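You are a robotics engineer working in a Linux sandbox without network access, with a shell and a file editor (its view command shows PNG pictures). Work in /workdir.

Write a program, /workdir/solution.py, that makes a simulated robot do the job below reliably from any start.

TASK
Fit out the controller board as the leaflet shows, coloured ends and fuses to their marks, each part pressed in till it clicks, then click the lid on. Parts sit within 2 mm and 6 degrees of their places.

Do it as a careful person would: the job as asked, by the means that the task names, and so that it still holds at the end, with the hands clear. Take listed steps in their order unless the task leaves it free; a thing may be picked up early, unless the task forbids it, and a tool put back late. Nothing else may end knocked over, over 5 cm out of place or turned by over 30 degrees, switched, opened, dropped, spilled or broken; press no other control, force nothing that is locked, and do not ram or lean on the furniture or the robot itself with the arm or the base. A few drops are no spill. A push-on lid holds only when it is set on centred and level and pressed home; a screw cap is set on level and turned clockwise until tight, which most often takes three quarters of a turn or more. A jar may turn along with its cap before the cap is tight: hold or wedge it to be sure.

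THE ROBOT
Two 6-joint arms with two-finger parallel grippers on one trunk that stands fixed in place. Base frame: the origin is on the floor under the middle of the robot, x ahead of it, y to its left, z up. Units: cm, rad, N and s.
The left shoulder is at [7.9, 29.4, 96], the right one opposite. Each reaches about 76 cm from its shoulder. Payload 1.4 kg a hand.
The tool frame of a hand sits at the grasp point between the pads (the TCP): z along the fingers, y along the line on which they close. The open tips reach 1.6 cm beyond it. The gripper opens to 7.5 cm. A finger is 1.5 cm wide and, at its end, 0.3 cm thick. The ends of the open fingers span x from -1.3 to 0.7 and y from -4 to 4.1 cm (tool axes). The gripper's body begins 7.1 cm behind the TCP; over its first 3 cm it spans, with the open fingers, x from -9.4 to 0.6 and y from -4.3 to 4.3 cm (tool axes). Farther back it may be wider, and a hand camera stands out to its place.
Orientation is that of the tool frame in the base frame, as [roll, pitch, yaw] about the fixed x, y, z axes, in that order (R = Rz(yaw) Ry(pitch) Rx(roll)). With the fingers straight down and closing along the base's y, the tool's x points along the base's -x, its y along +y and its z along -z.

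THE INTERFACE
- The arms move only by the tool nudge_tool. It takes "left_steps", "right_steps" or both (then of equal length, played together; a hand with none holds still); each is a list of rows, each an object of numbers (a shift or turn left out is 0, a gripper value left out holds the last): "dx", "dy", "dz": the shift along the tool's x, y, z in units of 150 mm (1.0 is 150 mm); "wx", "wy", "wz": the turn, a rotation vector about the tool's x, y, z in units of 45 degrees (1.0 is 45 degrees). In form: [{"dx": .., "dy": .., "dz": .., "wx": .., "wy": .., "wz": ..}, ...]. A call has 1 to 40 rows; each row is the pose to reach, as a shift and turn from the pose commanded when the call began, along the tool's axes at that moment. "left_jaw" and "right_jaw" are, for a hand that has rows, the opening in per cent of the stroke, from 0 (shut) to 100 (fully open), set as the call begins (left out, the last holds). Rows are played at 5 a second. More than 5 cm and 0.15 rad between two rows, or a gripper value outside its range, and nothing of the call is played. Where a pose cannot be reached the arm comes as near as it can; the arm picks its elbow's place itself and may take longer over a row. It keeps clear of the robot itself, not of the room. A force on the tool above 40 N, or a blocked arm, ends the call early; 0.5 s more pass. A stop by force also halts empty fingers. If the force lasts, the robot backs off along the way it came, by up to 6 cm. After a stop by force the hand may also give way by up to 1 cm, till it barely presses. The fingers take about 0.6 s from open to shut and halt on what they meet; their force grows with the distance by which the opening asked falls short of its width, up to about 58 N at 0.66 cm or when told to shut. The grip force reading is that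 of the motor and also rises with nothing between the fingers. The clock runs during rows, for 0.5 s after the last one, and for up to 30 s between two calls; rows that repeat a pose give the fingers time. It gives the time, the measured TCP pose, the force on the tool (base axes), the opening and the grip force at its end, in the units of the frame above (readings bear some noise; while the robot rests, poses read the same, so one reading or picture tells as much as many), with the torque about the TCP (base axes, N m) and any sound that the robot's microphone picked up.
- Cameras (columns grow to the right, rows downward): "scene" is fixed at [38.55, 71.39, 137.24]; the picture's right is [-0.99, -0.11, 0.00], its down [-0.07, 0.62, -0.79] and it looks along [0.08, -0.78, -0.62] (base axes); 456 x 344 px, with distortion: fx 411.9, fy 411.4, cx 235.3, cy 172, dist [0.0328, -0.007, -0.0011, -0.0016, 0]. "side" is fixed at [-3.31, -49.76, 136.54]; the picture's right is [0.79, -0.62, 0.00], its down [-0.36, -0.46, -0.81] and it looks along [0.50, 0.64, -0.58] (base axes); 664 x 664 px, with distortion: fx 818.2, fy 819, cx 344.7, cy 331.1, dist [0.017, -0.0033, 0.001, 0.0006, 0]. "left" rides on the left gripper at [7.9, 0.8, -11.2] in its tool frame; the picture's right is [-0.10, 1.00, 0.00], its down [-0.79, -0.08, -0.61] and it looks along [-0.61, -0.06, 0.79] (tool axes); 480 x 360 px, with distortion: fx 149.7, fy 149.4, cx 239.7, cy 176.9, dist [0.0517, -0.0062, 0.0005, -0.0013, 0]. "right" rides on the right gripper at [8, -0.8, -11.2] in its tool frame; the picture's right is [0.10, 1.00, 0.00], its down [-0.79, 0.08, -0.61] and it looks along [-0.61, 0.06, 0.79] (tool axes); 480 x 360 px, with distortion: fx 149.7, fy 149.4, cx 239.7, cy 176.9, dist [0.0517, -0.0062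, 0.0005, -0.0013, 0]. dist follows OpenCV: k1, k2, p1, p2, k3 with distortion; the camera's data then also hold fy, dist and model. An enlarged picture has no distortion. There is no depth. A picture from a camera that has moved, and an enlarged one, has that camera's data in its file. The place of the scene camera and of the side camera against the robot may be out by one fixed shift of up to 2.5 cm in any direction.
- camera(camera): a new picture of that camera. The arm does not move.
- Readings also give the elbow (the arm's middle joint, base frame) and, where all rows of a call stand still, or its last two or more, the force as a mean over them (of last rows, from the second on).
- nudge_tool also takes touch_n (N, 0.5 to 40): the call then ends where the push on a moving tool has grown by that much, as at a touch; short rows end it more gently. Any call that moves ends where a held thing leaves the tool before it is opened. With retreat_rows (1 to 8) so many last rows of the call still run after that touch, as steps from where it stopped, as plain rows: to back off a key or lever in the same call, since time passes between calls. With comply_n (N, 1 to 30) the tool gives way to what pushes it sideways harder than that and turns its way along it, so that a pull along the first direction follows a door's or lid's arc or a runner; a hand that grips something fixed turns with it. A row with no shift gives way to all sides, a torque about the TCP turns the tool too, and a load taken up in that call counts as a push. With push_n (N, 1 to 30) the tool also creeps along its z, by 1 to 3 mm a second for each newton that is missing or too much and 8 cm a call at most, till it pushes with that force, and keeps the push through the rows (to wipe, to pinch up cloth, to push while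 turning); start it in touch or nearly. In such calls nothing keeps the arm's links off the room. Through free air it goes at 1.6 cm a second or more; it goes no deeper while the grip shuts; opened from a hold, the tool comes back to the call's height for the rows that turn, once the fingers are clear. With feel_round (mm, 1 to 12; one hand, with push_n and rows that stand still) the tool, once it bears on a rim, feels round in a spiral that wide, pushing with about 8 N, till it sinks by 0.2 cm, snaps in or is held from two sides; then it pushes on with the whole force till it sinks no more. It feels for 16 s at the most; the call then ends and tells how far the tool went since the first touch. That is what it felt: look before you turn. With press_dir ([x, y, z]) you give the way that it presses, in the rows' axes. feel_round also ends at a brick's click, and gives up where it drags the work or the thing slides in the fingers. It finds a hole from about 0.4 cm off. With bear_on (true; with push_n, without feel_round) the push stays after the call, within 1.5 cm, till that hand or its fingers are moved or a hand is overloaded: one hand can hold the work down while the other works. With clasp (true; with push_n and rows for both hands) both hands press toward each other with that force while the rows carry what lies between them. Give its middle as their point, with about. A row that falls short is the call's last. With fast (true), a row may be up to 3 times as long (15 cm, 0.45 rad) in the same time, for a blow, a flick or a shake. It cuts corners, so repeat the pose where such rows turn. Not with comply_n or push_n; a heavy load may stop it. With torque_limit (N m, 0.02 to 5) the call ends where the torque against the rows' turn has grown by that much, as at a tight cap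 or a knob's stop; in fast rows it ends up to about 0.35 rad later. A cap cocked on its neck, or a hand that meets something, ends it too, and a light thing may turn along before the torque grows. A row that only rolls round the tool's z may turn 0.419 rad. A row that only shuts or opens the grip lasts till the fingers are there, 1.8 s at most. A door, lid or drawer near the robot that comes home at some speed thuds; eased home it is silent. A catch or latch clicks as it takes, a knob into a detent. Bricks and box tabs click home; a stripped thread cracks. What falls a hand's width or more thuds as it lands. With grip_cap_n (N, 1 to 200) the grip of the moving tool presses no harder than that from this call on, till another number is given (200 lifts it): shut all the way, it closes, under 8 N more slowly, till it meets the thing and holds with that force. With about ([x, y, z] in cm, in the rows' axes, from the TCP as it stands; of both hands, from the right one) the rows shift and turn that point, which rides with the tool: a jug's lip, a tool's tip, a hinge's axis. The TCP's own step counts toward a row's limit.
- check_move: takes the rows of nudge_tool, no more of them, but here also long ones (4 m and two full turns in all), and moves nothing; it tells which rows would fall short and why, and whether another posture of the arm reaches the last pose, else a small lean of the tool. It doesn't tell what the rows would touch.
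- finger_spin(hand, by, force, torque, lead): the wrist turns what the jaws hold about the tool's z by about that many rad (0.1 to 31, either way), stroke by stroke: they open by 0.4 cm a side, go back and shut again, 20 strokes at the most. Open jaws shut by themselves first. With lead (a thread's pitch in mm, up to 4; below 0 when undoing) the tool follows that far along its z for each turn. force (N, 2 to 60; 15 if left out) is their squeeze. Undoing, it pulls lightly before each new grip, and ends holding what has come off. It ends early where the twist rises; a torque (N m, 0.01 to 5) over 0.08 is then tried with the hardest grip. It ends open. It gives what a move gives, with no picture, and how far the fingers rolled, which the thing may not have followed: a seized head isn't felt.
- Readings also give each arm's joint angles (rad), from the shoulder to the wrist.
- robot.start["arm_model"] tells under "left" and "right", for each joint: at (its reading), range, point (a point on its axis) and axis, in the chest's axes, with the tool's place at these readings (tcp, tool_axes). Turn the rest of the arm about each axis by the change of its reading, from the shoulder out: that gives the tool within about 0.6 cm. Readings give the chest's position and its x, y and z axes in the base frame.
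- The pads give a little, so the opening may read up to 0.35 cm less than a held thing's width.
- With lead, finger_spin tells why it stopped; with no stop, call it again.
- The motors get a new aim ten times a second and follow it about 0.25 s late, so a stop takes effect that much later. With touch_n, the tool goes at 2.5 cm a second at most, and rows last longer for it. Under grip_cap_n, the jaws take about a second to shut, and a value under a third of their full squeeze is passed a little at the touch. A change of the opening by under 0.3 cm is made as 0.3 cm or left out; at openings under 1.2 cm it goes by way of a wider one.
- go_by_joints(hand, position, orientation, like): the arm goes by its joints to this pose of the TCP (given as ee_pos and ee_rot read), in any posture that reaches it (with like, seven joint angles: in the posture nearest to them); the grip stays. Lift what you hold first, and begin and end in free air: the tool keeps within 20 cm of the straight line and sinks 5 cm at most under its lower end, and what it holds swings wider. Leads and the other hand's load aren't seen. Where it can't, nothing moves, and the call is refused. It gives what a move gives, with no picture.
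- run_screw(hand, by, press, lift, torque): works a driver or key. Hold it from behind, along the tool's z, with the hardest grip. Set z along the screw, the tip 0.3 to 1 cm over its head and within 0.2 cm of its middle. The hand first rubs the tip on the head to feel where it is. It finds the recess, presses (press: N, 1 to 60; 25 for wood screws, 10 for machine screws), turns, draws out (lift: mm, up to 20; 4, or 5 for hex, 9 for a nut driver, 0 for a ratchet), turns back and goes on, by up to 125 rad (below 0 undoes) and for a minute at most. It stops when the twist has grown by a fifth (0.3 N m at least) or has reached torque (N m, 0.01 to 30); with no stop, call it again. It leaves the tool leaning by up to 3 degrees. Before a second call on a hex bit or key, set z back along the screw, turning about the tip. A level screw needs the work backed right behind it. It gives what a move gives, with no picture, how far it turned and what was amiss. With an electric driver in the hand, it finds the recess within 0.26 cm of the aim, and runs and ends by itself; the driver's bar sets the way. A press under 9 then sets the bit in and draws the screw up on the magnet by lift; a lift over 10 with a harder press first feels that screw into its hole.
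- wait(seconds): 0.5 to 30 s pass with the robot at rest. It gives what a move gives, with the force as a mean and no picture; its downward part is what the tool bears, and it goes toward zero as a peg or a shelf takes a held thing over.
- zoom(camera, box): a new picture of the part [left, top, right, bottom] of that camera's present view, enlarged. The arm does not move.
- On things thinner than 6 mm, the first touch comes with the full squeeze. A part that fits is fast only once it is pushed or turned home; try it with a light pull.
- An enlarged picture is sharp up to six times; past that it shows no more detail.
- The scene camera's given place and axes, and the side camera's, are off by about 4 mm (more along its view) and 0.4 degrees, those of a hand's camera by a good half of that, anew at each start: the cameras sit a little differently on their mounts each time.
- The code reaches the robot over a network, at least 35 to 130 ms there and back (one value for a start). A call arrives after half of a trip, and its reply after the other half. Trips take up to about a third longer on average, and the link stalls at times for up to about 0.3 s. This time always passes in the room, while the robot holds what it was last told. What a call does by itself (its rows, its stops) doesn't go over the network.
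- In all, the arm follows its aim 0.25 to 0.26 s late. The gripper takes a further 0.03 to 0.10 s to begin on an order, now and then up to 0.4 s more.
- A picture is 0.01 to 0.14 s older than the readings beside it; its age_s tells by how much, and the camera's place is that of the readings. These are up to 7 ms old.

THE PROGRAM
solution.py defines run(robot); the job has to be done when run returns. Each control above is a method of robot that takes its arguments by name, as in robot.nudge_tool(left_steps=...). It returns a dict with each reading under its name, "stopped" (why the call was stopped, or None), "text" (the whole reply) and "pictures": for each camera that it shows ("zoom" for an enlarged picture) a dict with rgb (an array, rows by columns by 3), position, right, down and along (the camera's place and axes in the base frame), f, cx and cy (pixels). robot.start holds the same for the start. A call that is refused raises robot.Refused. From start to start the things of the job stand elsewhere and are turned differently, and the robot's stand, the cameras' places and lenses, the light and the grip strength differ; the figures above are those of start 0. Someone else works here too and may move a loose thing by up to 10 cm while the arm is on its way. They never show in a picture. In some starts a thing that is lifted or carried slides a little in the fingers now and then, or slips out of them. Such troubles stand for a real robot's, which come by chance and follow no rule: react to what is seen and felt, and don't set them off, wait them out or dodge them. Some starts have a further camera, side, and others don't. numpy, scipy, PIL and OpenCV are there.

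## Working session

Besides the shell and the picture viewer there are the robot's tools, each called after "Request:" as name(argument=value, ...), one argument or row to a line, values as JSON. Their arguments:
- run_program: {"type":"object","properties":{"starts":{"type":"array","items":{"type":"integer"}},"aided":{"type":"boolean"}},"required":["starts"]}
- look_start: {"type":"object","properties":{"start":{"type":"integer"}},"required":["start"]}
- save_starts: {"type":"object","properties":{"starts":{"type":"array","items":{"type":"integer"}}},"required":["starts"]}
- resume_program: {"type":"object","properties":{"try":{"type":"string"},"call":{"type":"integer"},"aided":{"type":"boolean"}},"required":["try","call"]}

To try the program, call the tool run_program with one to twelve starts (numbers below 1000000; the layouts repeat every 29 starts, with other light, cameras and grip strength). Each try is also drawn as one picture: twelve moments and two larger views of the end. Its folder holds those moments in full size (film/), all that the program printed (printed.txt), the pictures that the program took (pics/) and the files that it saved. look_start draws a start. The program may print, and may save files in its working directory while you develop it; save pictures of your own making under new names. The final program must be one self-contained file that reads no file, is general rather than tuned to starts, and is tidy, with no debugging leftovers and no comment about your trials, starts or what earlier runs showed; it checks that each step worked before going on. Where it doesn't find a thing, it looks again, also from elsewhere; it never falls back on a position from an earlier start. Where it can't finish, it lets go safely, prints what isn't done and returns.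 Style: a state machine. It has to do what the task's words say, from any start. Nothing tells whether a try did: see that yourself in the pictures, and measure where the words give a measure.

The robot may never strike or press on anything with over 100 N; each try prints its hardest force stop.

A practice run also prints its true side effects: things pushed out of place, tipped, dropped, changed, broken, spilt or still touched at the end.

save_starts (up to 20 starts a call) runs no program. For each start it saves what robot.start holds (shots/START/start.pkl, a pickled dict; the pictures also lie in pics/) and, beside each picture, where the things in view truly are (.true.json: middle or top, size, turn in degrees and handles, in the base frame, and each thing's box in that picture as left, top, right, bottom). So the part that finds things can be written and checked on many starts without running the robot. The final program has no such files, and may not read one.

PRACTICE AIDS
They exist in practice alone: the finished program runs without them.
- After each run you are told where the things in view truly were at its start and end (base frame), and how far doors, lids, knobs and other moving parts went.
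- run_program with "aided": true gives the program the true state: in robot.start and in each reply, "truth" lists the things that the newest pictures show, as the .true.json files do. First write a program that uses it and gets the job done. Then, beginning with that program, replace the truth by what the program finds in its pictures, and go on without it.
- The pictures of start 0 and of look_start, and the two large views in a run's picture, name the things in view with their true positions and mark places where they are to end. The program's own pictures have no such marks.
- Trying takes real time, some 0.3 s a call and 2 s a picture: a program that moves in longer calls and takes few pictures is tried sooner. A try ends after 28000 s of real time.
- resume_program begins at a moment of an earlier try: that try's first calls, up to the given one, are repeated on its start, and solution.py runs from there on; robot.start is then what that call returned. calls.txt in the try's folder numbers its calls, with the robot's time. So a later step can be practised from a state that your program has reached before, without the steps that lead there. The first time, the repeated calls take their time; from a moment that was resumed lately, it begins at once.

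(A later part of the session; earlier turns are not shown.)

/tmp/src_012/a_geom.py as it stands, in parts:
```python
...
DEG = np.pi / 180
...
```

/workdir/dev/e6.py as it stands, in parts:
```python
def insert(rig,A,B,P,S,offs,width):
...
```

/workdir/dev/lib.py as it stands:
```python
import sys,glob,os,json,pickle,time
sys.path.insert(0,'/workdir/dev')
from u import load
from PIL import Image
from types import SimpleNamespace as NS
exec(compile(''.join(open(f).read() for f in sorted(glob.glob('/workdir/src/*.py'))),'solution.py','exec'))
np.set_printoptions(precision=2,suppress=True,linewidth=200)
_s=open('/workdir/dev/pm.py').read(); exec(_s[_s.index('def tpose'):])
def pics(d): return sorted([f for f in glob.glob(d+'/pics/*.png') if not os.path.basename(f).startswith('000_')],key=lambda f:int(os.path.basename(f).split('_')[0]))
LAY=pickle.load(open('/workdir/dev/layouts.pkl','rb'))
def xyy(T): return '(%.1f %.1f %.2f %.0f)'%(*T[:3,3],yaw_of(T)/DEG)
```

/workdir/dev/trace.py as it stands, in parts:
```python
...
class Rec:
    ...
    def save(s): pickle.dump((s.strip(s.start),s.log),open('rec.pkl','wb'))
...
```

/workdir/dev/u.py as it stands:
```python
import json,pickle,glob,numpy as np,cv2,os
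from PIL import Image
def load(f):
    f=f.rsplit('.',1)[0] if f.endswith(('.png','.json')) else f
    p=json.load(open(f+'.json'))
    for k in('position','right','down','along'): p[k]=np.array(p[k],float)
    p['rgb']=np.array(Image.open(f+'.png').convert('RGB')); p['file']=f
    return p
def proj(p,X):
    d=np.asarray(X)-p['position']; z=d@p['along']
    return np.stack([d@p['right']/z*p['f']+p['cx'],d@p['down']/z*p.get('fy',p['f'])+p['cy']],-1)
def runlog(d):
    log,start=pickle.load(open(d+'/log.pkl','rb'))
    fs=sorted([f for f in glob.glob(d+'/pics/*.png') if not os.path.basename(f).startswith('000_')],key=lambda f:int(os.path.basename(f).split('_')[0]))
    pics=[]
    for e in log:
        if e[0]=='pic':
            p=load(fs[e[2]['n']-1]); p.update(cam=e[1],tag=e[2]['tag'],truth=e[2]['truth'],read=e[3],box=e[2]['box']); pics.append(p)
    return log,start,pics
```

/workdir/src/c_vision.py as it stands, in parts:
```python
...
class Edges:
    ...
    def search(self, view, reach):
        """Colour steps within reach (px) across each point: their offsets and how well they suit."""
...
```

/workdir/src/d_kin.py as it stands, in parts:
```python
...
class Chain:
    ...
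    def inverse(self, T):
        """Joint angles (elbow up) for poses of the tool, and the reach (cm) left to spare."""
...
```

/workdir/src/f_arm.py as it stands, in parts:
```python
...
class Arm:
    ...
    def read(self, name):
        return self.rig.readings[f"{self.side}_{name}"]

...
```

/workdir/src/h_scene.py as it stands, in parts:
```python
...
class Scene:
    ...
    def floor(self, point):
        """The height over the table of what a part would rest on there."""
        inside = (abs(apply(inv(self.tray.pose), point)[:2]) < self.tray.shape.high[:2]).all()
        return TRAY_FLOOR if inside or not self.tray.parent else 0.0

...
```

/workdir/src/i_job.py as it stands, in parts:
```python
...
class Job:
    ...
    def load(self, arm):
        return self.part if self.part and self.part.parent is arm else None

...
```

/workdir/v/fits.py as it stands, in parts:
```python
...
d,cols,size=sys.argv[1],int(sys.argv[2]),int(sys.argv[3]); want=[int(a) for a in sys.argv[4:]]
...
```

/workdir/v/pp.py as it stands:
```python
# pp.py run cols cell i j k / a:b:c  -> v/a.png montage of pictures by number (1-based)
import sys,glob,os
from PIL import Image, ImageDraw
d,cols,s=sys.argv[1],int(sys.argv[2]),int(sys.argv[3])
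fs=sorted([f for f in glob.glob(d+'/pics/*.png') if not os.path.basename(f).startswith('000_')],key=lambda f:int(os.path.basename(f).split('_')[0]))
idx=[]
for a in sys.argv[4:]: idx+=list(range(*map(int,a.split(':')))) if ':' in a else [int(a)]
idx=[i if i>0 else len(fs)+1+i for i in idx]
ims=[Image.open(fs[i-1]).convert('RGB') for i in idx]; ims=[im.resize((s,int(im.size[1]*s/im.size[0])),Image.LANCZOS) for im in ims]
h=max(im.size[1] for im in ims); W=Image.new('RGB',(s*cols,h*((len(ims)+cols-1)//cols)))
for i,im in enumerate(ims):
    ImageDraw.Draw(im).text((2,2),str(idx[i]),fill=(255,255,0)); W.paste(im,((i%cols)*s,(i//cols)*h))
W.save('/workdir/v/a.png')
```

View /workdir/v/a.png

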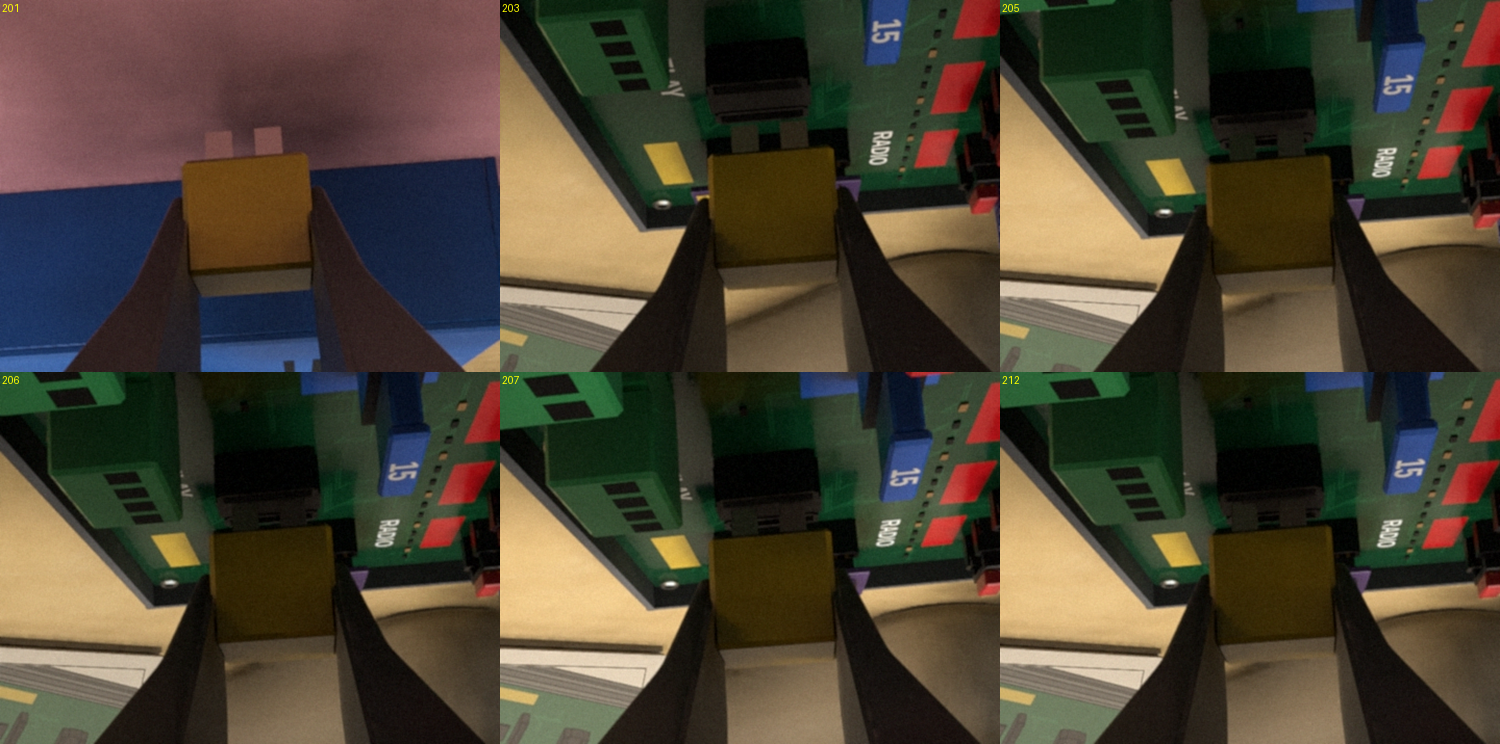

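```bash
cd /workdir && cat > dev/plot.py <<'EOF'
import numpy as np
from PIL import Image, ImageDraw
def plot(panels,W=1500,H=130,cols=1,out='/workdir/v/a.png'):
    """panels: list of (title,[(x,y,colour or list,kind)],optional ylim)"""
    im=Image.new('RGB',(W*cols,H*((len(panels)+cols-1)//cols)),'white'); d=ImageDraw.Draw(im)
    for n,p in enumerate(panels):
        ox,oy=(n%cols)*W,(n//cols)*H
        X=np.concatenate([s[0] for s in p[1]]); Y=np.concatenate([s[1] for s in p[1]])
        y0,y1=p[2] if len(p)>2 else (Y.min(),Y.max()); x0,x1=p[3] if len(p)>3 else (X.min(),X.max())
        fx=lambda x:ox+40+(W-50)*(np.clip(x,x0,x1)-x0)/(x1-x0+1e-9); fy=lambda y:oy+H-12-(H-20)*(np.clip(y,y0,y1)-y0)/(y1-y0+1e-9)
        def ticks(a,b,k):
            st=10**np.floor(np.log10((b-a)/k+1e-9)); st*=min(m for m in(1,2,5,10) if (b-a)/(st*m)<=k); return np.arange(np.ceil(a/st),b/st+1e-6)*st
        for t in ticks(y0,y1,H/22): d.line([ox+40,fy(t),ox+W-10,fy(t)],fill='#888' if abs(t)<1e-9 else '#ddd'); d.text((ox+2,fy(t)-5),'%g'%round(t,3),fill='black')
        for t in ticks(x0,x1,W/70): d.line([fx(t),oy+8,fx(t),oy+H-12],fill='#ddd'); d.text((fx(t),oy+H-11),'%g'%round(t,3),fill='black')
        for x,y,c,k in p[1]:
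            if k=='-': d.line(list(zip(fx(x),fy(y))),fill=c)
            else:
                for i,(a,b) in enumerate(zip(fx(x),fy(y))): d.ellipse([a-k,b-k,a+k,b+k],fill=c if isinstance(c,str) else str(c[i]))
        d.text((ox+45,oy+2),p[0],fill='black')
    im.save(out)
EOF
cat > v/t31.py <<'EOF'
import sys,glob; sys.path.insert(0,'/workdir/dev')
from lib import *
from plot import plot
out=pickle.load(open('v/arm.pkl','rb'))
ch,D=out[sys.argv[1],sys.argv[2]]
e=(D['q']-D['qc'])/DEG; x=np.arange(len(e)); P=[]
for j in range(6):
    s=np.sign(D['qc']-D['q0'])[:,j]
    P.append(('e%d'%(j+1),[(x,e[:,j],np.where(s>0,'red','blue'),2),(x,(D['q']-D['qr'])[:,j]/DEG,'green','-')],(-2.5,2.5) if j!=3 else (-5,5)))
P.append(('Fz',[(x,D['F'][:,2],'black','-')]))
P.append(('lean x,y, spare',[(x,np.arcsin(D['T'][:,0,2])/DEG,'red','-'),(x,np.arcsin(D['T'][:,1,2])/DEG,'green','-'),(x,ch.inverse(D['T'])[1],'black','-')]))
plot(P)
EOF
python3 v/t31.py 015_start29 left
```

```text
(no output)
```

View /workdir/v/a.png

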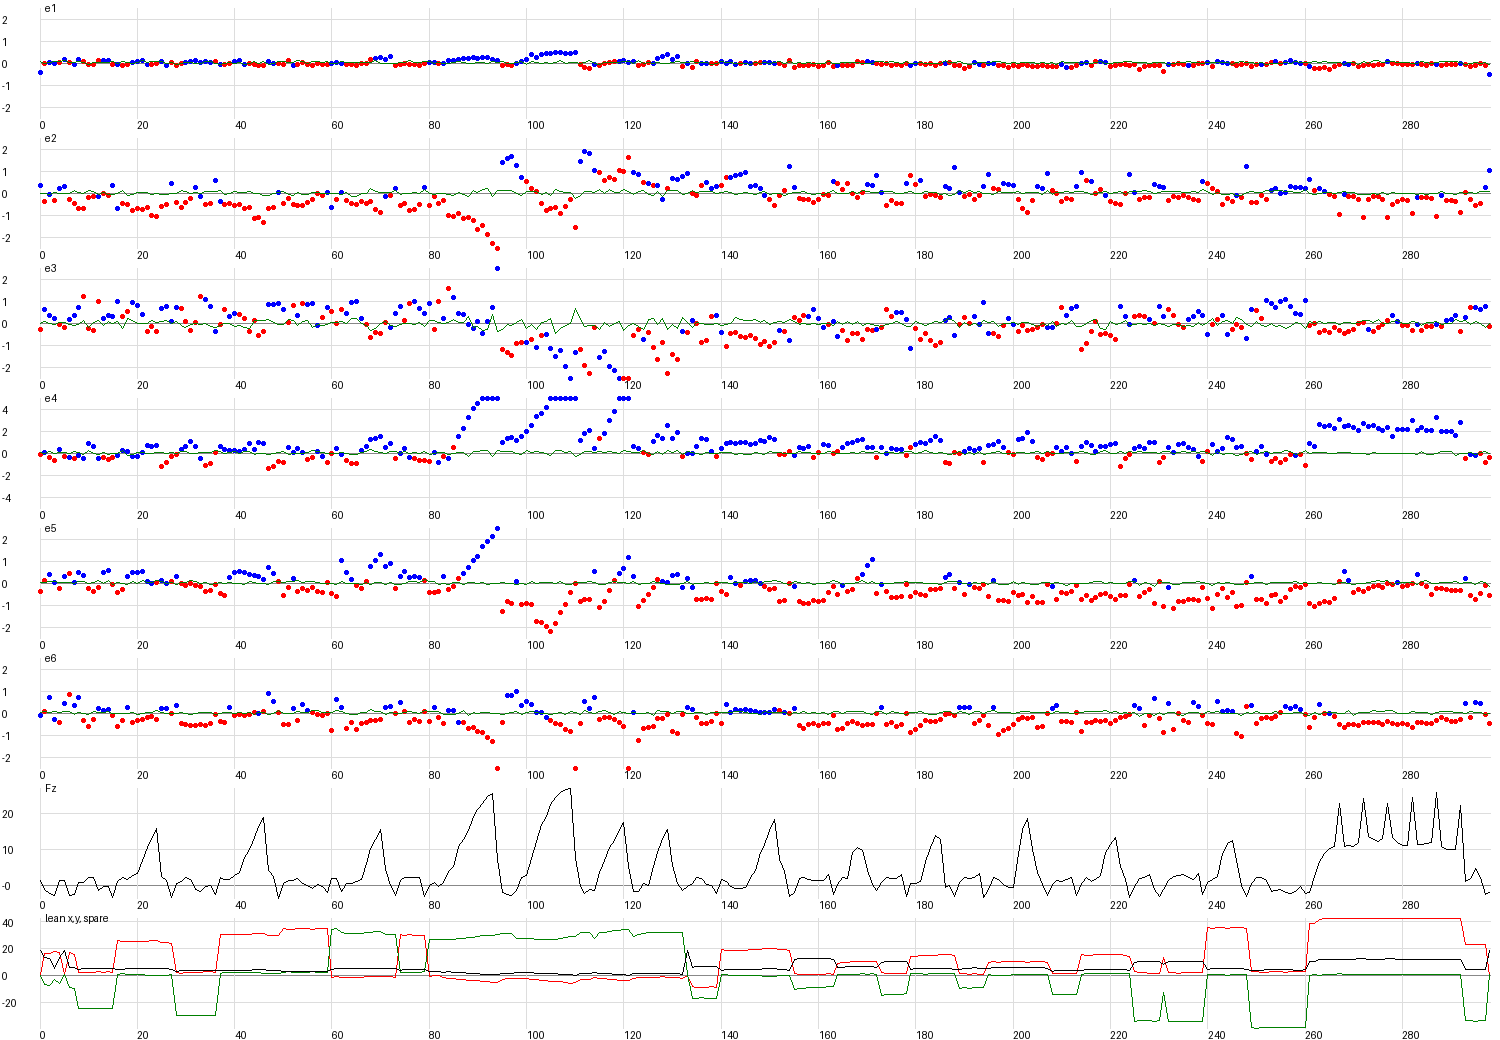

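```bash
cd /workdir && cat > v/t32.py <<'EOF'
import sys,glob; sys.path.insert(0,'/workdir/dev')
from lib import *
from plot import plot
out=pickle.load(open('v/arm.pkl','rb'))
E=[];TA=[];TF=[];C=[];cols=['red','blue','green','orange','purple','black','cyan','magenta','brown','gray']
for n,(key,(ch,D)) in enumerate(out.items()):
    good=np.cumprod(D['ok']).astype(bool)
    m=good&(D['hold']==3)&(D['n']>=18)&(D['F'][:,2]>4)
    E.append((D['q']-D['qc'])[m]/DEG); TA.append(D['tau'][m]); C+=[cols[n%10]]*m.sum()
    TF.append(np.einsum('nij,ni->nj',D['J'][m][:,:3],np.einsum('nij,ni->nj',D['T'][m][:,:3,:3],D['F'][m])/100))
E=np.concatenate(E);TA=np.concatenate(TA);TF=np.concatenate(TF)
plot([('j%d'%(j+1),[(TA[:,j],E[:,j],C,1.5)]) for j in range(6)],W=500,H=400,cols=3)
EOF
python3 v/t32.py
```

```text
Traceback (most recent call last):
  File "/workdir/v/t32.py", line 12, in <module>
    plot([('j%d'%(j+1),[(TA[:,j],E[:,j],C,1.5)]) for j in range(6)],W=500,H=400,cols=3)
    ~~~~^^^^^^^^^^^^^^^^^^^^^^^^^^^^^^^^^^^^^^^^^^^^^^^^^^^^^^^^^^^^^^^^^^^^^^^^^^^^^^^
  File "/workdir/dev/plot.py", line 9, in plot
    y0,y1=p[2] if len(p)>2 else (Y.min(),Y.max()); x0,x1=p[3] if len(p)>3 else (X.min(),X.max())
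                                 ~~~~~^^
ValueError: zero-size array to reduction operation minimum which has no identity
```

View /workdir/v/a.png

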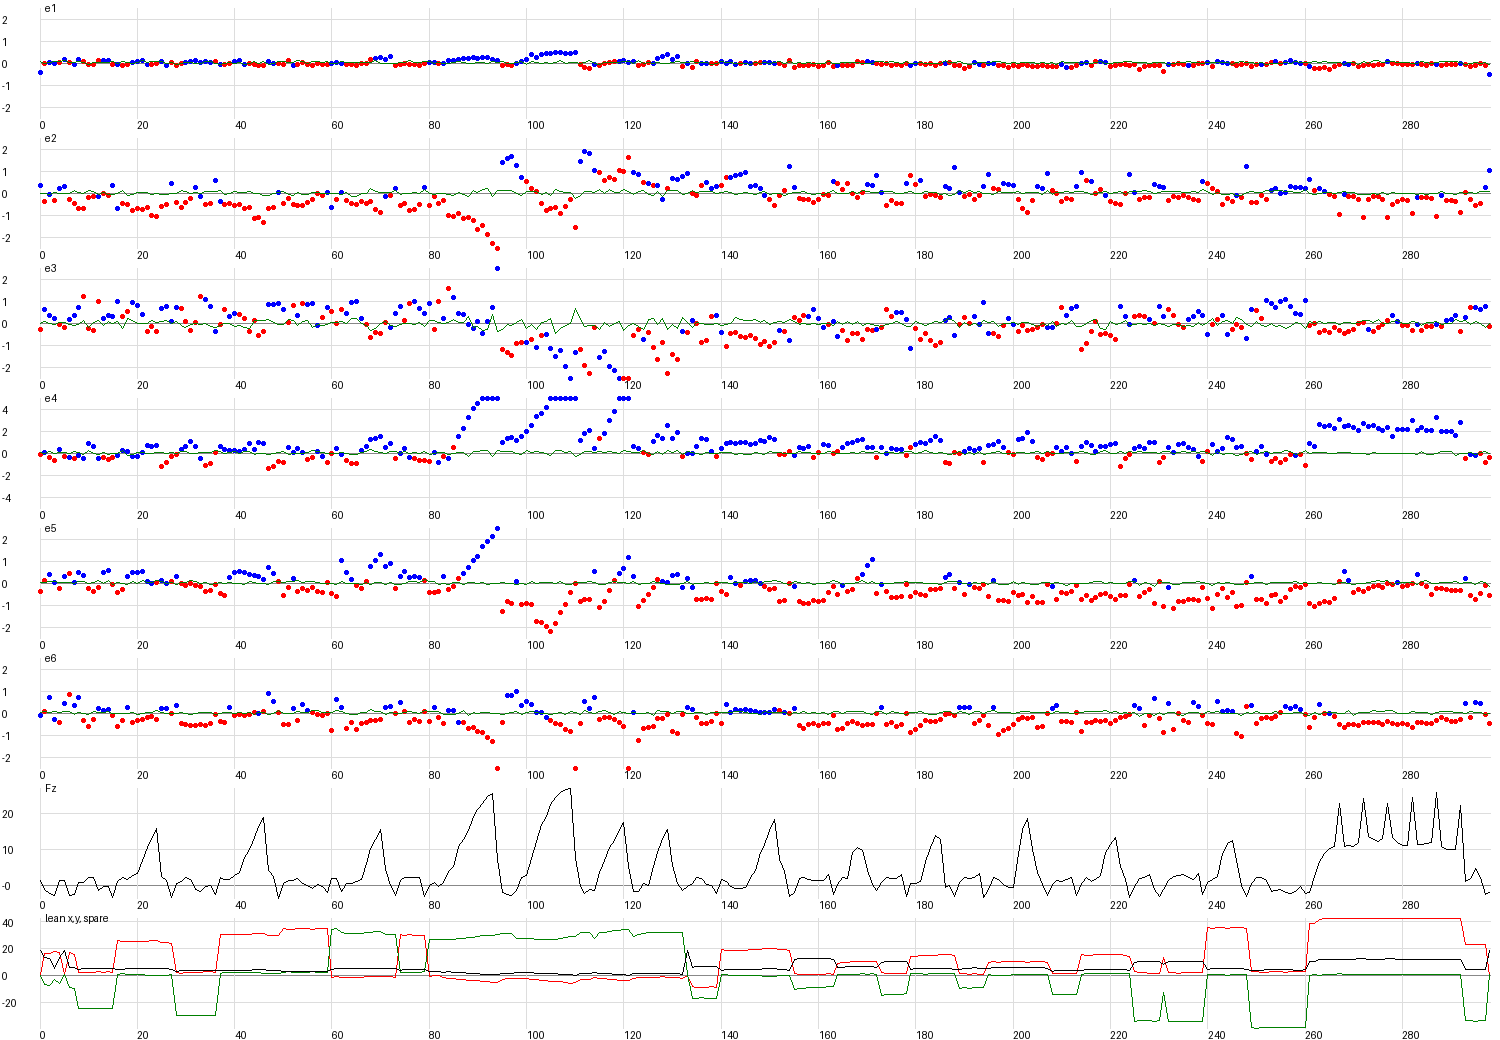

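```bash
cd /workdir && sed -i "s/(D\['hold'\]==3)&(D\['n'\]>=18)/(D['hold']>=3)\&(D['n']>=18)/; s/good=np.cumprod(D\['ok'\]).astype(bool)/good=np.cumprod(D['ok']).astype(bool)/" v/t32.py && python3 v/t32.py && echo ok
```

```text
ok
```

View /workdir/v/a.png

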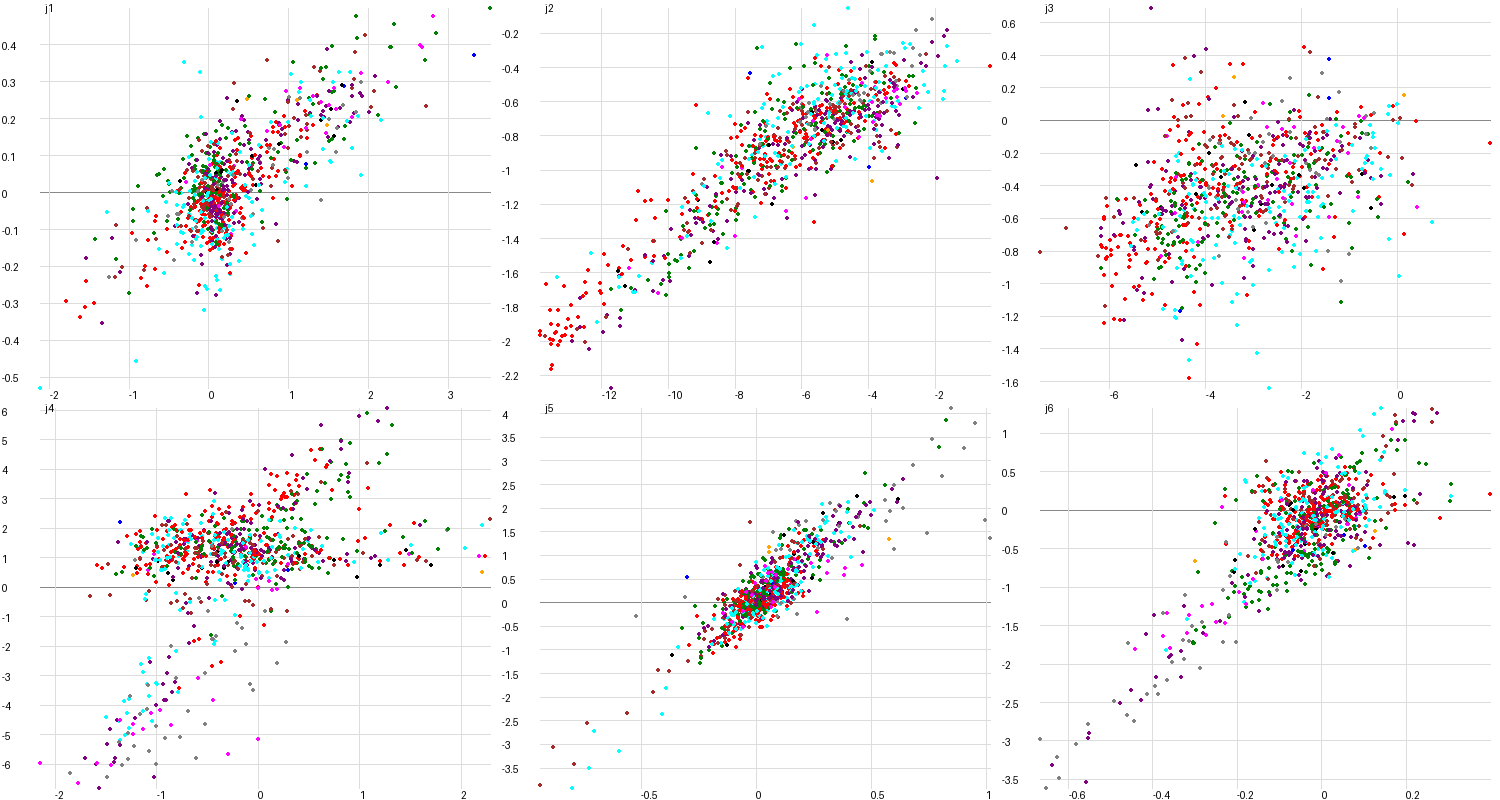

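```bash
cd /workdir && cat v/fits.py dev/replay.py; python3 v/fits.py runs/015_start39 3 500 62 63 64 66 67 92 2>&1 | tail -3
```

```text
# fits.py run cols size pic... : draws fits of the replay with the run's own or current source
import sys; sys.path.insert(0,'/workdir/dev')
from replay import *
import lib
d,cols,size=sys.argv[1],int(sys.argv[2]),int(sys.argv[3]); want=[int(a) for a in sys.argv[4:]]
ims=[];lab=[]
_m=lib.measure
def measure(view,shape,guess,spread,others,least):
    f=_m(view,shape,guess,spread,others,least); n=lib.JOB[0].rig.robot.npic
    if n in want:
        ims.append(draw(view,[(shape,f.T,others)],2,size=size)); lab.append('%d %.2f/%d'%(n,f.share,f.count))
        print(n,lab[-1],'moved',lib.tw(inv(guess)@f.T),'sd',(np.sqrt(np.diag(spread))/np.r_[1,1,1,DEG,DEG,DEG]).round(2),'f %.0f'%view.f)
    return f
lib.measure=measure
replay(d,max(want))
sheet(ims,cols,labels=lab)
import sys; sys.path.insert(0,'/workdir/dev')
from lib import *
import lib
exec(open('/workdir/dev/trace.py').read(),lib.__dict__)
class End(Exception): pass
class Replay:
    """feeds recorded replies back; skips ahead to the next call of the asked sort"""
    Refused=RuntimeError
    def __init__(s,d,upto=10**9):
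        s.start,s.calls=pickle.load(open(d+'/rec.pkl','rb')); s.fs=pics(d); s.i=0; s.n=0; s.upto=upto; s.lastr=s.start
        for p in s.start['pictures'].values(): p['rgb']=np.zeros((360,480,3),np.uint8)
    def zoom(s,**k):
        while s.i<len(s.calls) and s.calls[s.i][0]!='zoom': s.lastr=s.calls[s.i][2]; lib.JOB[0].rig.take(s.lastr); s.i+=1
        if s.i>=len(s.calls) or s.n>=s.upto: raise End
        n,kk,r=s.calls[s.i]; s.i+=1
        if kk['camera']!=k['camera']: print('diverged at picture',s.n+1); raise End
        r['pictures']['zoom']['rgb']=load(s.fs[s.n])['rgb']; s.n+=1; return r
    def nudge_tool(s,**k):
        if s.i>=len(s.calls): raise End
        if s.calls[s.i][0]=='nudge_tool': s.lastr=s.calls[s.i][2]; s.i+=1
        return s.lastr
def replay(d,upto=10**9):
    lib.LOG.clear()
    try: lib.run(Replay(d,upto))
    except End: lib.LOG.pop(-2)
    return lib.JOB[0]
if __name__=='__main__':
    replay(sys.argv[1],int(sys.argv[2]) if len(sys.argv)>2 else 10**9); print('\n'.join(lib.LOG))
67 67 0.80/37 moved [-0.07 -0.01  0.21|-0.2  0.4 -0.1] sd [0.19 0.05 0.15 1.06 4.06 1.59] f 690
92 92 0.66/62 moved [ 0.15 -0.22 -0.12| 0.1  0.3  2.1] sd [0.29 0.27 0.1  0.25 0.23 1.52] f 689
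92 92 0.95/70 moved [ 0.29 -0.01 -0.02|-0.7 -12.4  1.3] sd [0.24 0.05 0.16 1.12 5.62 1.87] f 689
```

View /workdir/v/a.png

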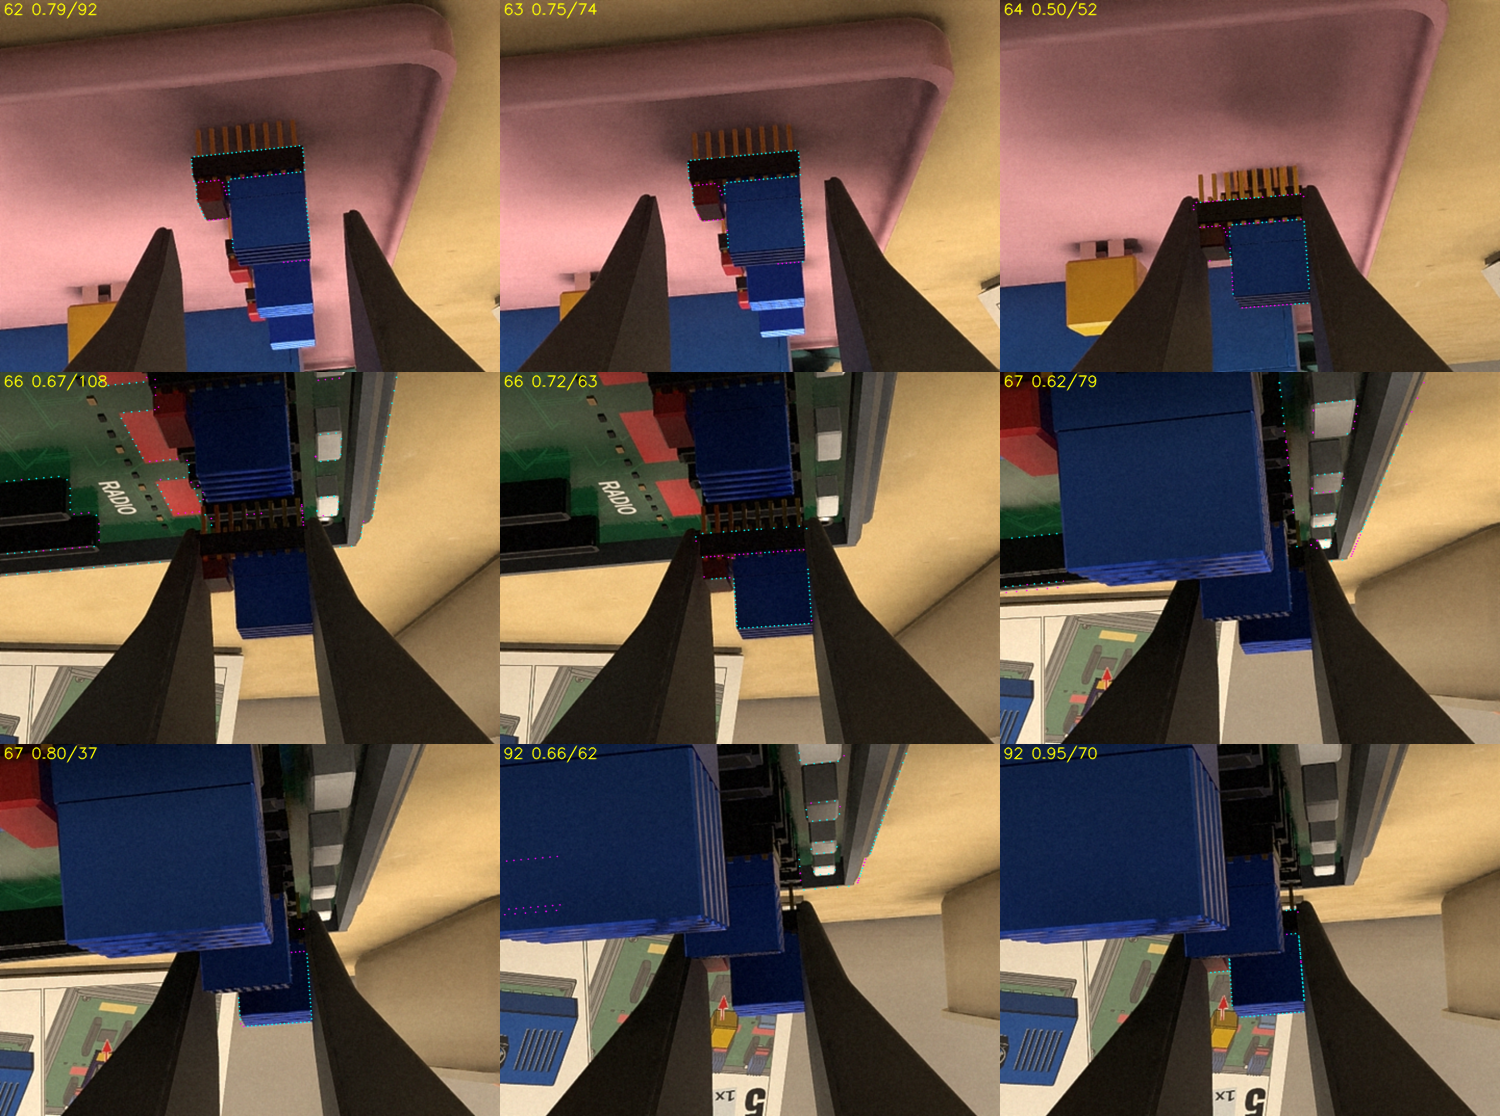

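```bash
cd /workdir && cat > v/t33.py <<'EOF'
import sys,re,glob,collections
R=collections.defaultdict(list)
for d in sorted(sum([glob.glob('runs/%s_*'%p) for p in sys.argv[1:]],[])):
    for blk in open(d+'/trace.txt').read().split('\n== ')[1:]:
        h=blk.split('\n')[0]; w=h.split()
        if 'slot' not in h: continue
        n=len(re.findall(r'\n  press #',blk))
        if not n: continue
        lean=int(w[w.index('lean')+1]); ok='snap' in blk
        m=re.search(r'take #\d+\n.*held\[\s*(\S+)\s+(\S+)\s+(\S+)\|',blk)
        R[lean].append((w[0][:3],n,ok,[float(x) for x in m.groups()] if m else [0,0,0]))
import numpy as np
for l in sorted(R):
    H=np.array([r[3] for r in R[l]])
    print(l,len(R[l]),'held sd xy %.2f z %.2f mean z %.2f'%(np.sqrt((H[:,:2]**2).sum(1).mean()),H[:,2].std(),H[:,2].mean()),' '.join('%s%d%s'%(k,n,'' if ok else 'X') for k,n,ok,_ in R[l] if n>1 or not ok or k=='lid'))
EOF
python3 v/t33.py 013 015; python3 v/fits.py runs/015_start40 3 620 238 239 241 243 245 2>&1 | grep -v "/[0-9] \|/[0-3][0-9] " | cut -c1-150; cp v/a.png v/b.png; python3 v/pp.py runs/015_start40 2 800 238 241 243 246
```

```text
0 1 held sd xy 0.13 z 0.00 mean z -0.04 
5 1 held sd xy 0.06 z 0.00 mean z -0.08 
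10 68 held sd xy 0.13 z 0.08 mean z 0.06 mot2 ter4 rel2 blu2 mot2 ter2
15 29 held sd xy 0.11 z 0.10 mean z 0.08 mot2 mot3 mot3
20 44 held sd xy 0.18 z 0.11 mean z 0.07 mot6X mot2 mot2 mot6X mot2
25 40 held sd xy 0.11 z 0.10 mean z 0.03 mot2 mot2 lid1 mot2 lid1 lid6X rel2
30 21 held sd xy 0.12 z 0.13 mean z 0.09 mot4 lid1 lid1
35 17 held sd xy 0.12 z 0.11 mean z 0.10 mot2 rel2
40 12 held sd xy 0.14 z 0.18 mean z 0.11 mot3 lid1 rel6X rel6X mot6X rel6
45 6 held sd xy 0.18 z 0.12 mean z 0.03 rel6X lid1 lid6X lid6X
238 238 0.49/123 moved [-0.17  0.05 -0.39|-0.2  0.0  0.3] sd [0.45 0.46 0.38 0.46 0.46 1.1 ] f 716
238 238 0.79/95 moved [-0.06 -0.01  0.04|-0.1 -0.2 -0.0] sd [0.09 0.07 0.09 0.26 0.27 0.22] f 716
239 239 0.39/55 moved [-0.54  0.03  0.00| 0.1  0.0 -0.2] sd [0.28 0.27 0.11 0.17 0.18 1.51] f 666
239 239 0.80/367 moved [-0.12  0.17 -0.48|-0.5  0.3  1.6] sd [0.57 0.43 0.34 1.2  4.04 1.34] f 666
241 241 0.90/60 moved [-0.04  0.27  0.02| 0.1  0.1 -0.3] sd [0.27 0.26 0.09 0.15 0.17 1.51] f 645
241 241 0.79/349 moved [ 0.21 -0.13 -0.03| 0.1 -0.1 -0.2] sd [0.45 0.18 0.21 1.08 4.02 1.07] f 645
243 243 0.81/60 moved [-0.02  0.24  0.03| 0.1  0.1 -0.2] sd [0.28 0.27 0.1  0.16 0.17 1.52] f 645
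243 243 0.80/344 moved [ 0.03 -0.06  0.03| 0.1  1.3 -0.0] sd [0.44 0.17 0.2  1.07 4.02 1.06] f 645
245 245 0.56/63 moved [-0.02  0.23  0.01| 0.1 -0.0 -0.2] sd [0.28 0.27 0.1  0.16 0.17 1.52] f 668
245 245 0.77/313 moved [-0.28  0.07 -0.04|-0.1  2.1  0.1] sd [0.44 0.17 0.21 1.07 4.02 1.07] f 668
```

View /workdir/v/a.png

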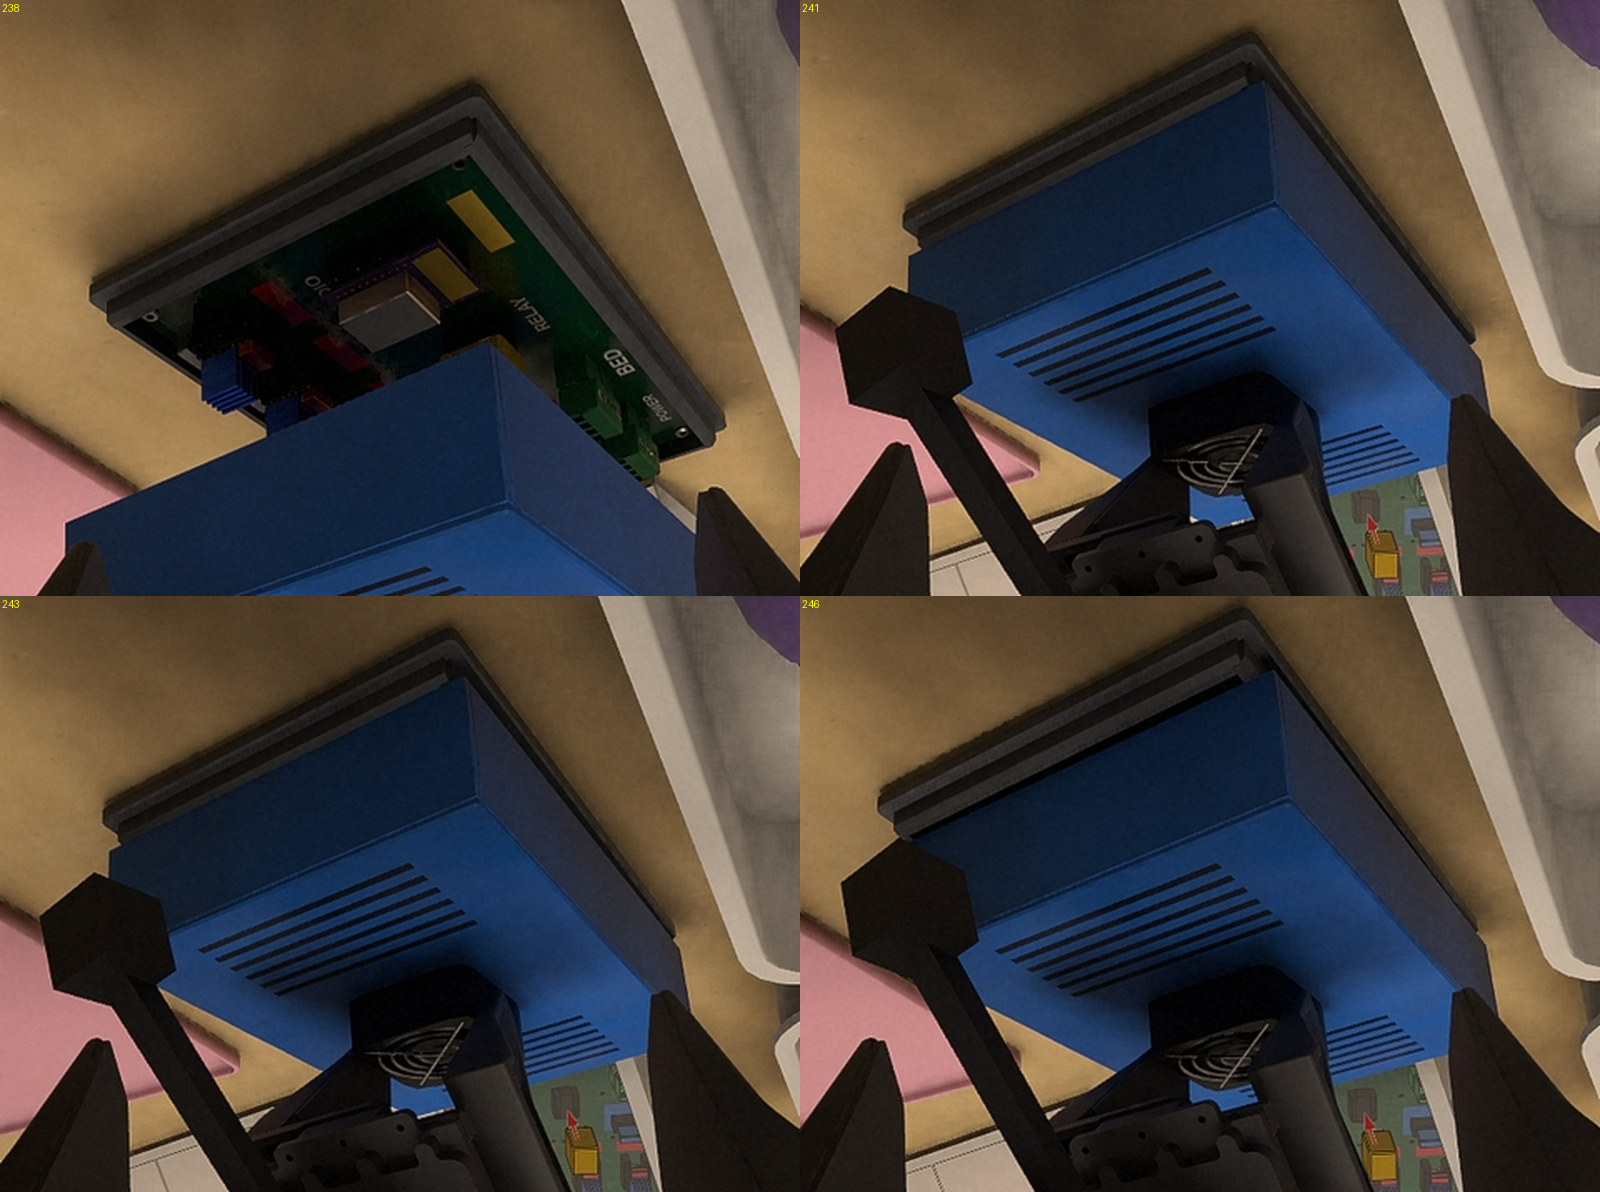

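```bash
cd /workdir && for s in 013_start2 015_start33 015_start35 015_start38 015_start49 015_start51; do grep "== lid" runs/$s/trace.txt | cut -c1-60; awk '/== lid.*to slot/,0' runs/$s/trace.txt | awk '/press #/,0' | grep "lid 0" | sed -n '1p;$p' | cut -c1-150; done; echo; awk '/== lid.*to slot/,0' runs/015_start52/trace.txt | cut -c1-165 | head -22; awk '/== lid/,0' runs/015_start34/trace.txt | cut -c1-165 | head -24
```

```text
== lid left head -90 lean 40 cost 1.7 at [ 42.9 -16.9  73.9]
    p217 board 0.33/14 MISS lid 0.74/370 off[ 0.07  0.10  0.23| 0.5 -0.1 -0.1] held[-0.06  0.03  0.16|-0.0  0.1 -0.5] F[-1. -1.  1.] w4.97
    p222 board 0.45/19 lid 0.71/394 off[ 0.00  0.08 -0.09|-0.3  0.1  0.0] F[ 3. -1. -2.] w5.86
== lid left head -90 lean 45 cost 2.8 at [ 42.1 -22.5  74.4]
    p242 board 0.76/42 lid 0.71/315 off[-0.03 -0.04  0.30|-0.2  0.1  0.1] held[-0.01 -0.26  0.12|-0.1 -0.0 -0.1] F[-2.  1.  3.] w4.97
    p247 board 0.30/18 MISS lid 0.66/322 off[-0.03 -0.02  0.03| 0.0 -0.3  0.1] F[ 0.  0. -3.] w5.87
== lid right head 90 lean 10 cost 2.9 at [ 39.9 -20.9  74.3]
== lid left head 90 lean 25 cost 0.5 at [ 40.3 -10.8  74.3] 
== lid left head -90 lean 25 cost 0.5 at [ 40.2 -10.8  74.3]
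    p246 board 0.53/40 lid 0.70/337 off[-0.00 -0.09 -0.02| 0.1  0.1  0.2] held[-0.00  0.00  0.08|-0.0 -0.0 -0.1] F[-2.  1.  5.] w4.97
    p249 board 0.32/21 MISS lid 0.68/347 off[-0.02 -0.02 -0.03| 0.4 -0.2  0.1] F[ 0.  0. -3.] w5.88
== lid right head 90 lean 30 cost 0.7 at [ 43.9 -20.1  74.3]
    p187 board 0.62/55 lid 0.71/349 off[ 0.02  0.03  0.34| 0.1  0.0  0.1] held[ 0.04  0.01 -0.00| 0.0 -0.3  0.0] F[-6. -7.  2.] w4.98
    p192 board 0.00/0 MISS lid 0.66/350 off[ 0.01  0.00  0.02| 0.4 -0.0  0.0] F[ 0.  0. -3.] w5.85
== lid right head 0 lean 10 cost 2.9 at [ 47.4 -18.1  74.3] 
== lid left head -90 lean 25 cost 0.3 at [47.6 -5.8 74.4] to
    p278 board 0.61/40 lid 0.78/378 off[-0.04  0.03  0.29| 0.1  0.2 -0.0] held[-0.03 -0.07  0.20|-0.4  0.2  0.0] F[-3.  0.  1.] w4.96
    p283 board 0.47/28 lid 0.76/374 off[-0.15 -0.11 -0.27|-0.3  0.2  0.2] F[ 4. -1. -2.] w5.87
== lid right head 90 lean 10 cost 3.3 at [ 48.4 -19.6  74.5]
== lid left head 90 lean 30 cost 0.8 at [48.  -9.3 74.5] to 
    p269 board 0.70/47 lid 0.76/399 off[-0.11 -0.12  0.22|-0.2  0.0 -0.0] held[ 0.02  0.20  0.25| 0.5  0.0  0.1] F[-7.  1. -1.] w4.98
    p273 board 0.43/20 lid 0.72/363 off[ 0.08  0.20 -0.30| 0.1 -0.1  0.1] F[ 2. -0. -2.] w5.88

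== lid left head -90 lean 25 cost 0.3 at [46.1 -4.5 74.2] to slot [44.9 20.5]
  approach #560
    p245 lid 0.56/168 tool[-0.10 -0.30  3.86|-0.2  0.5  0.7] F[-6.  7. -0.] w6.21
  straddle #563
    p246 lid 0.64/245 tool[ 0.04  0.07  1.92| 0.1  0.0  0.0] F[-0.  0.  2.] w6.21
    p247 lid 0.64/209 tool[ 0.05  0.04  0.65| 0.1 -0.0 -0.1] F[-0.  0.  2.] w6.21
    p248 lid 0.67/212 tool[ 0.18  0.21  0.02| 0.1 -0.3 -0.1] F[ 1. -0.  2.] w6.21
    p249 lid 0.67/212 tool[ 0.17  0.20 -0.01| 0.3 -0.2 -0.0] F[ 0. -0.  1.] w6.21
  take #571
    p250 lid 0.65/207 held[-0.05 -0.21  0.01|-0.1  0.2  0.1] F[ 5. -5. -3.] w4.97
  carry #574
    p251 board 0.48/142 motor 0.81/26 at(41.8 13.7 75.00 97) motor 0.86/25 at(41.3 16.8 75.02 97) motor 0.89/25 at(40.9 19.9 75.03 97) motor 0.88/22 at(40.2 26.2 75.
  align #577
    p252 board 0.35/77 lid 0.80/339 off[ 0.15  0.47  4.08| 0.8  0.1  0.2] held[-0.04 -0.20  0.02|-0.1  0.3  0.1] F[-4.  2. -1.] w4.97
    p253 board 0.88/73 lid 0.78/385 off[ 0.01  0.30  1.78| 0.6 -0.1 -0.1] held[-0.05 -0.21  0.02| 0.0  0.4  0.1] F[0. 0. 1.] w4.97
    p254 board 0.43/29 lid 0.76/374 off[ 0.10  0.39  0.99| 0.8 -0.2 -0.2] held[-0.05 -0.21  0.02| 0.1  0.3  0.1] F[ 0. -0.  1.] w4.97
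    p255 board 0.43/29 lid 0.76/374 off[ 0.12  0.44  0.88| 0.6 -0.3 -0.1] held[-0.05 -0.21  0.02| 0.0  0.3  0.1] F[ 5. -1. -2.] w4.97
    p256 board 0.74/50 lid 0.77/382 off[-0.16  1.02  0.81| 0.5 -0.1  0.2] held[-0.09 -0.20 -0.06|-0.1  0.4  0.1] F[-3.  1. -2.] w4.97
    p257 board 0.95/69 lid 0.72/368 off[ 0.10  0.16  1.12| 0.5 -0.4 -0.3] held[-0.09 -0.20 -0.05|-0.1  0.2  0.0] F[-5.  1. -1.] w4.97
  press #589
    p258 board 0.94/66 lid 0.77/384 off[ 0.01  0.35  0.35| 1.1 -0.1 -0.3] held[-0.09 -0.19 -0.04| 0.2  0.2  0.0] F[1. 0. 5.] w4.97
    p259 board 0.93/71 lid 0.78/369 off[-0.02  0.35  0.07| 3.6 -0.1 -0.2] held[-0.09  0.07 -0.02| 2.9  0.1  0.0] F[-4.  0.  6.] w4.97
== lid right head -90 lean 10 cost 5.2 at [ 49.8 -25.7  74.5] to tray [48.9 -9.4]
  approach #651
    p277 lid 0.42/170 MISS tool[ 0.42  0.09  3.69| 0.2 -0.8 -0.2] F[-2. -1.  1.] w6.22
  forget #654
  survey #654
    p279 lid 0.88/276 tool[-7.32 -0.59 16.09|-5.6 -6.6 98.8] F[-5.  0. -2.] w7.50
    p280 lid 0.82/418 tool[-7.33 -0.62 16.14|-5.4 -6.6 98.8] F[-5.  0. -2.] w7.50
    p281 other 0.98/40 at(50.5 -17.5 74.05 86)
    p282 board 0.66/159
    p283 other 0.97/66 at(50.4 -17.5 74.10 86)
    p284 board 0.76/94
  search #666
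  choose #666
== lid right head -90 lean 10 cost 5.2 at [ 50.  -26.   74.5] to tray [48.9 -9.3]
  approach #666
    p285 lid 0.41/173 MISS tool[ 0.39  0.10  3.67| 0.1 -0.7 -0.3] F[-7. -1. -0.] w6.25
  forget #669
  survey #669
    p287 lid 0.90/288 tool[-7.39 -0.57 16.19|-5.7 -6.7 99.0] F[-5. -0. -2.] w7.50
    p288 lid 0.81/412 tool[-7.39 -0.60 16.24|-5.6 -6.6 99.0] F[-5. -0. -2.] w7.50
    p289 other 0.98/40 at(50.4 -17.4 74.09 87)
    p290 board 0.66/168
    p291 other 1.00/66 at(50.4 -17.4 74.09 87)
    p292 board 0.87/130
```

```bash
cd /workdir && (python3 v/fits.py runs/015_start34 2 800 277 285 2>&1 | cut -c1-150; cp v/a.png v/b.png) ; python3 v/fits.py runs/015_start52 2 800 245 254 2>&1 | cut -c1-150; python3 - <<'EOF'
from PIL import Image
a=Image.open('/workdir/v/a.png'); b=Image.open('/workdir/v/b.png'); print(a.size,b.size)
a.paste(b.crop((0,0,800,600)),(800,a.size[1]//2)); a.save('/workdir/v/a.png')
EOF
```

```text
277 277 0.42/170 moved [ 0.23 -0.07 -0.18|-0.2  0.0  0.2] sd [0.56 0.54 0.19 0.51 0.59 3.11] f 179
285 285 0.41/173 moved [ 0.06  0.15 -0.21|-0.1  0.2  0.3] sd [0.54 0.49 0.21 0.51 0.58 3.05] f 179
245 245 0.56/168 moved [-0.21 -0.05 -0.01|-0.2  0.1 -0.5] sd [0.56 0.55 0.22 0.49 0.52 3.12] f 157
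254 254 0.43/29 moved [ 0.30 -0.32  0.13|-0.1 -0.1 -0.4] sd [0.29 0.29 0.13 0.2  0.19 1.52] f 644
254 254 0.76/374 moved [-0.05  0.01  0.02| 0.1  0.0 -0.1] sd [0.18 0.45 0.2  4.02 1.07 1.07] f 644
(1600, 1192) (1600, 596)
```

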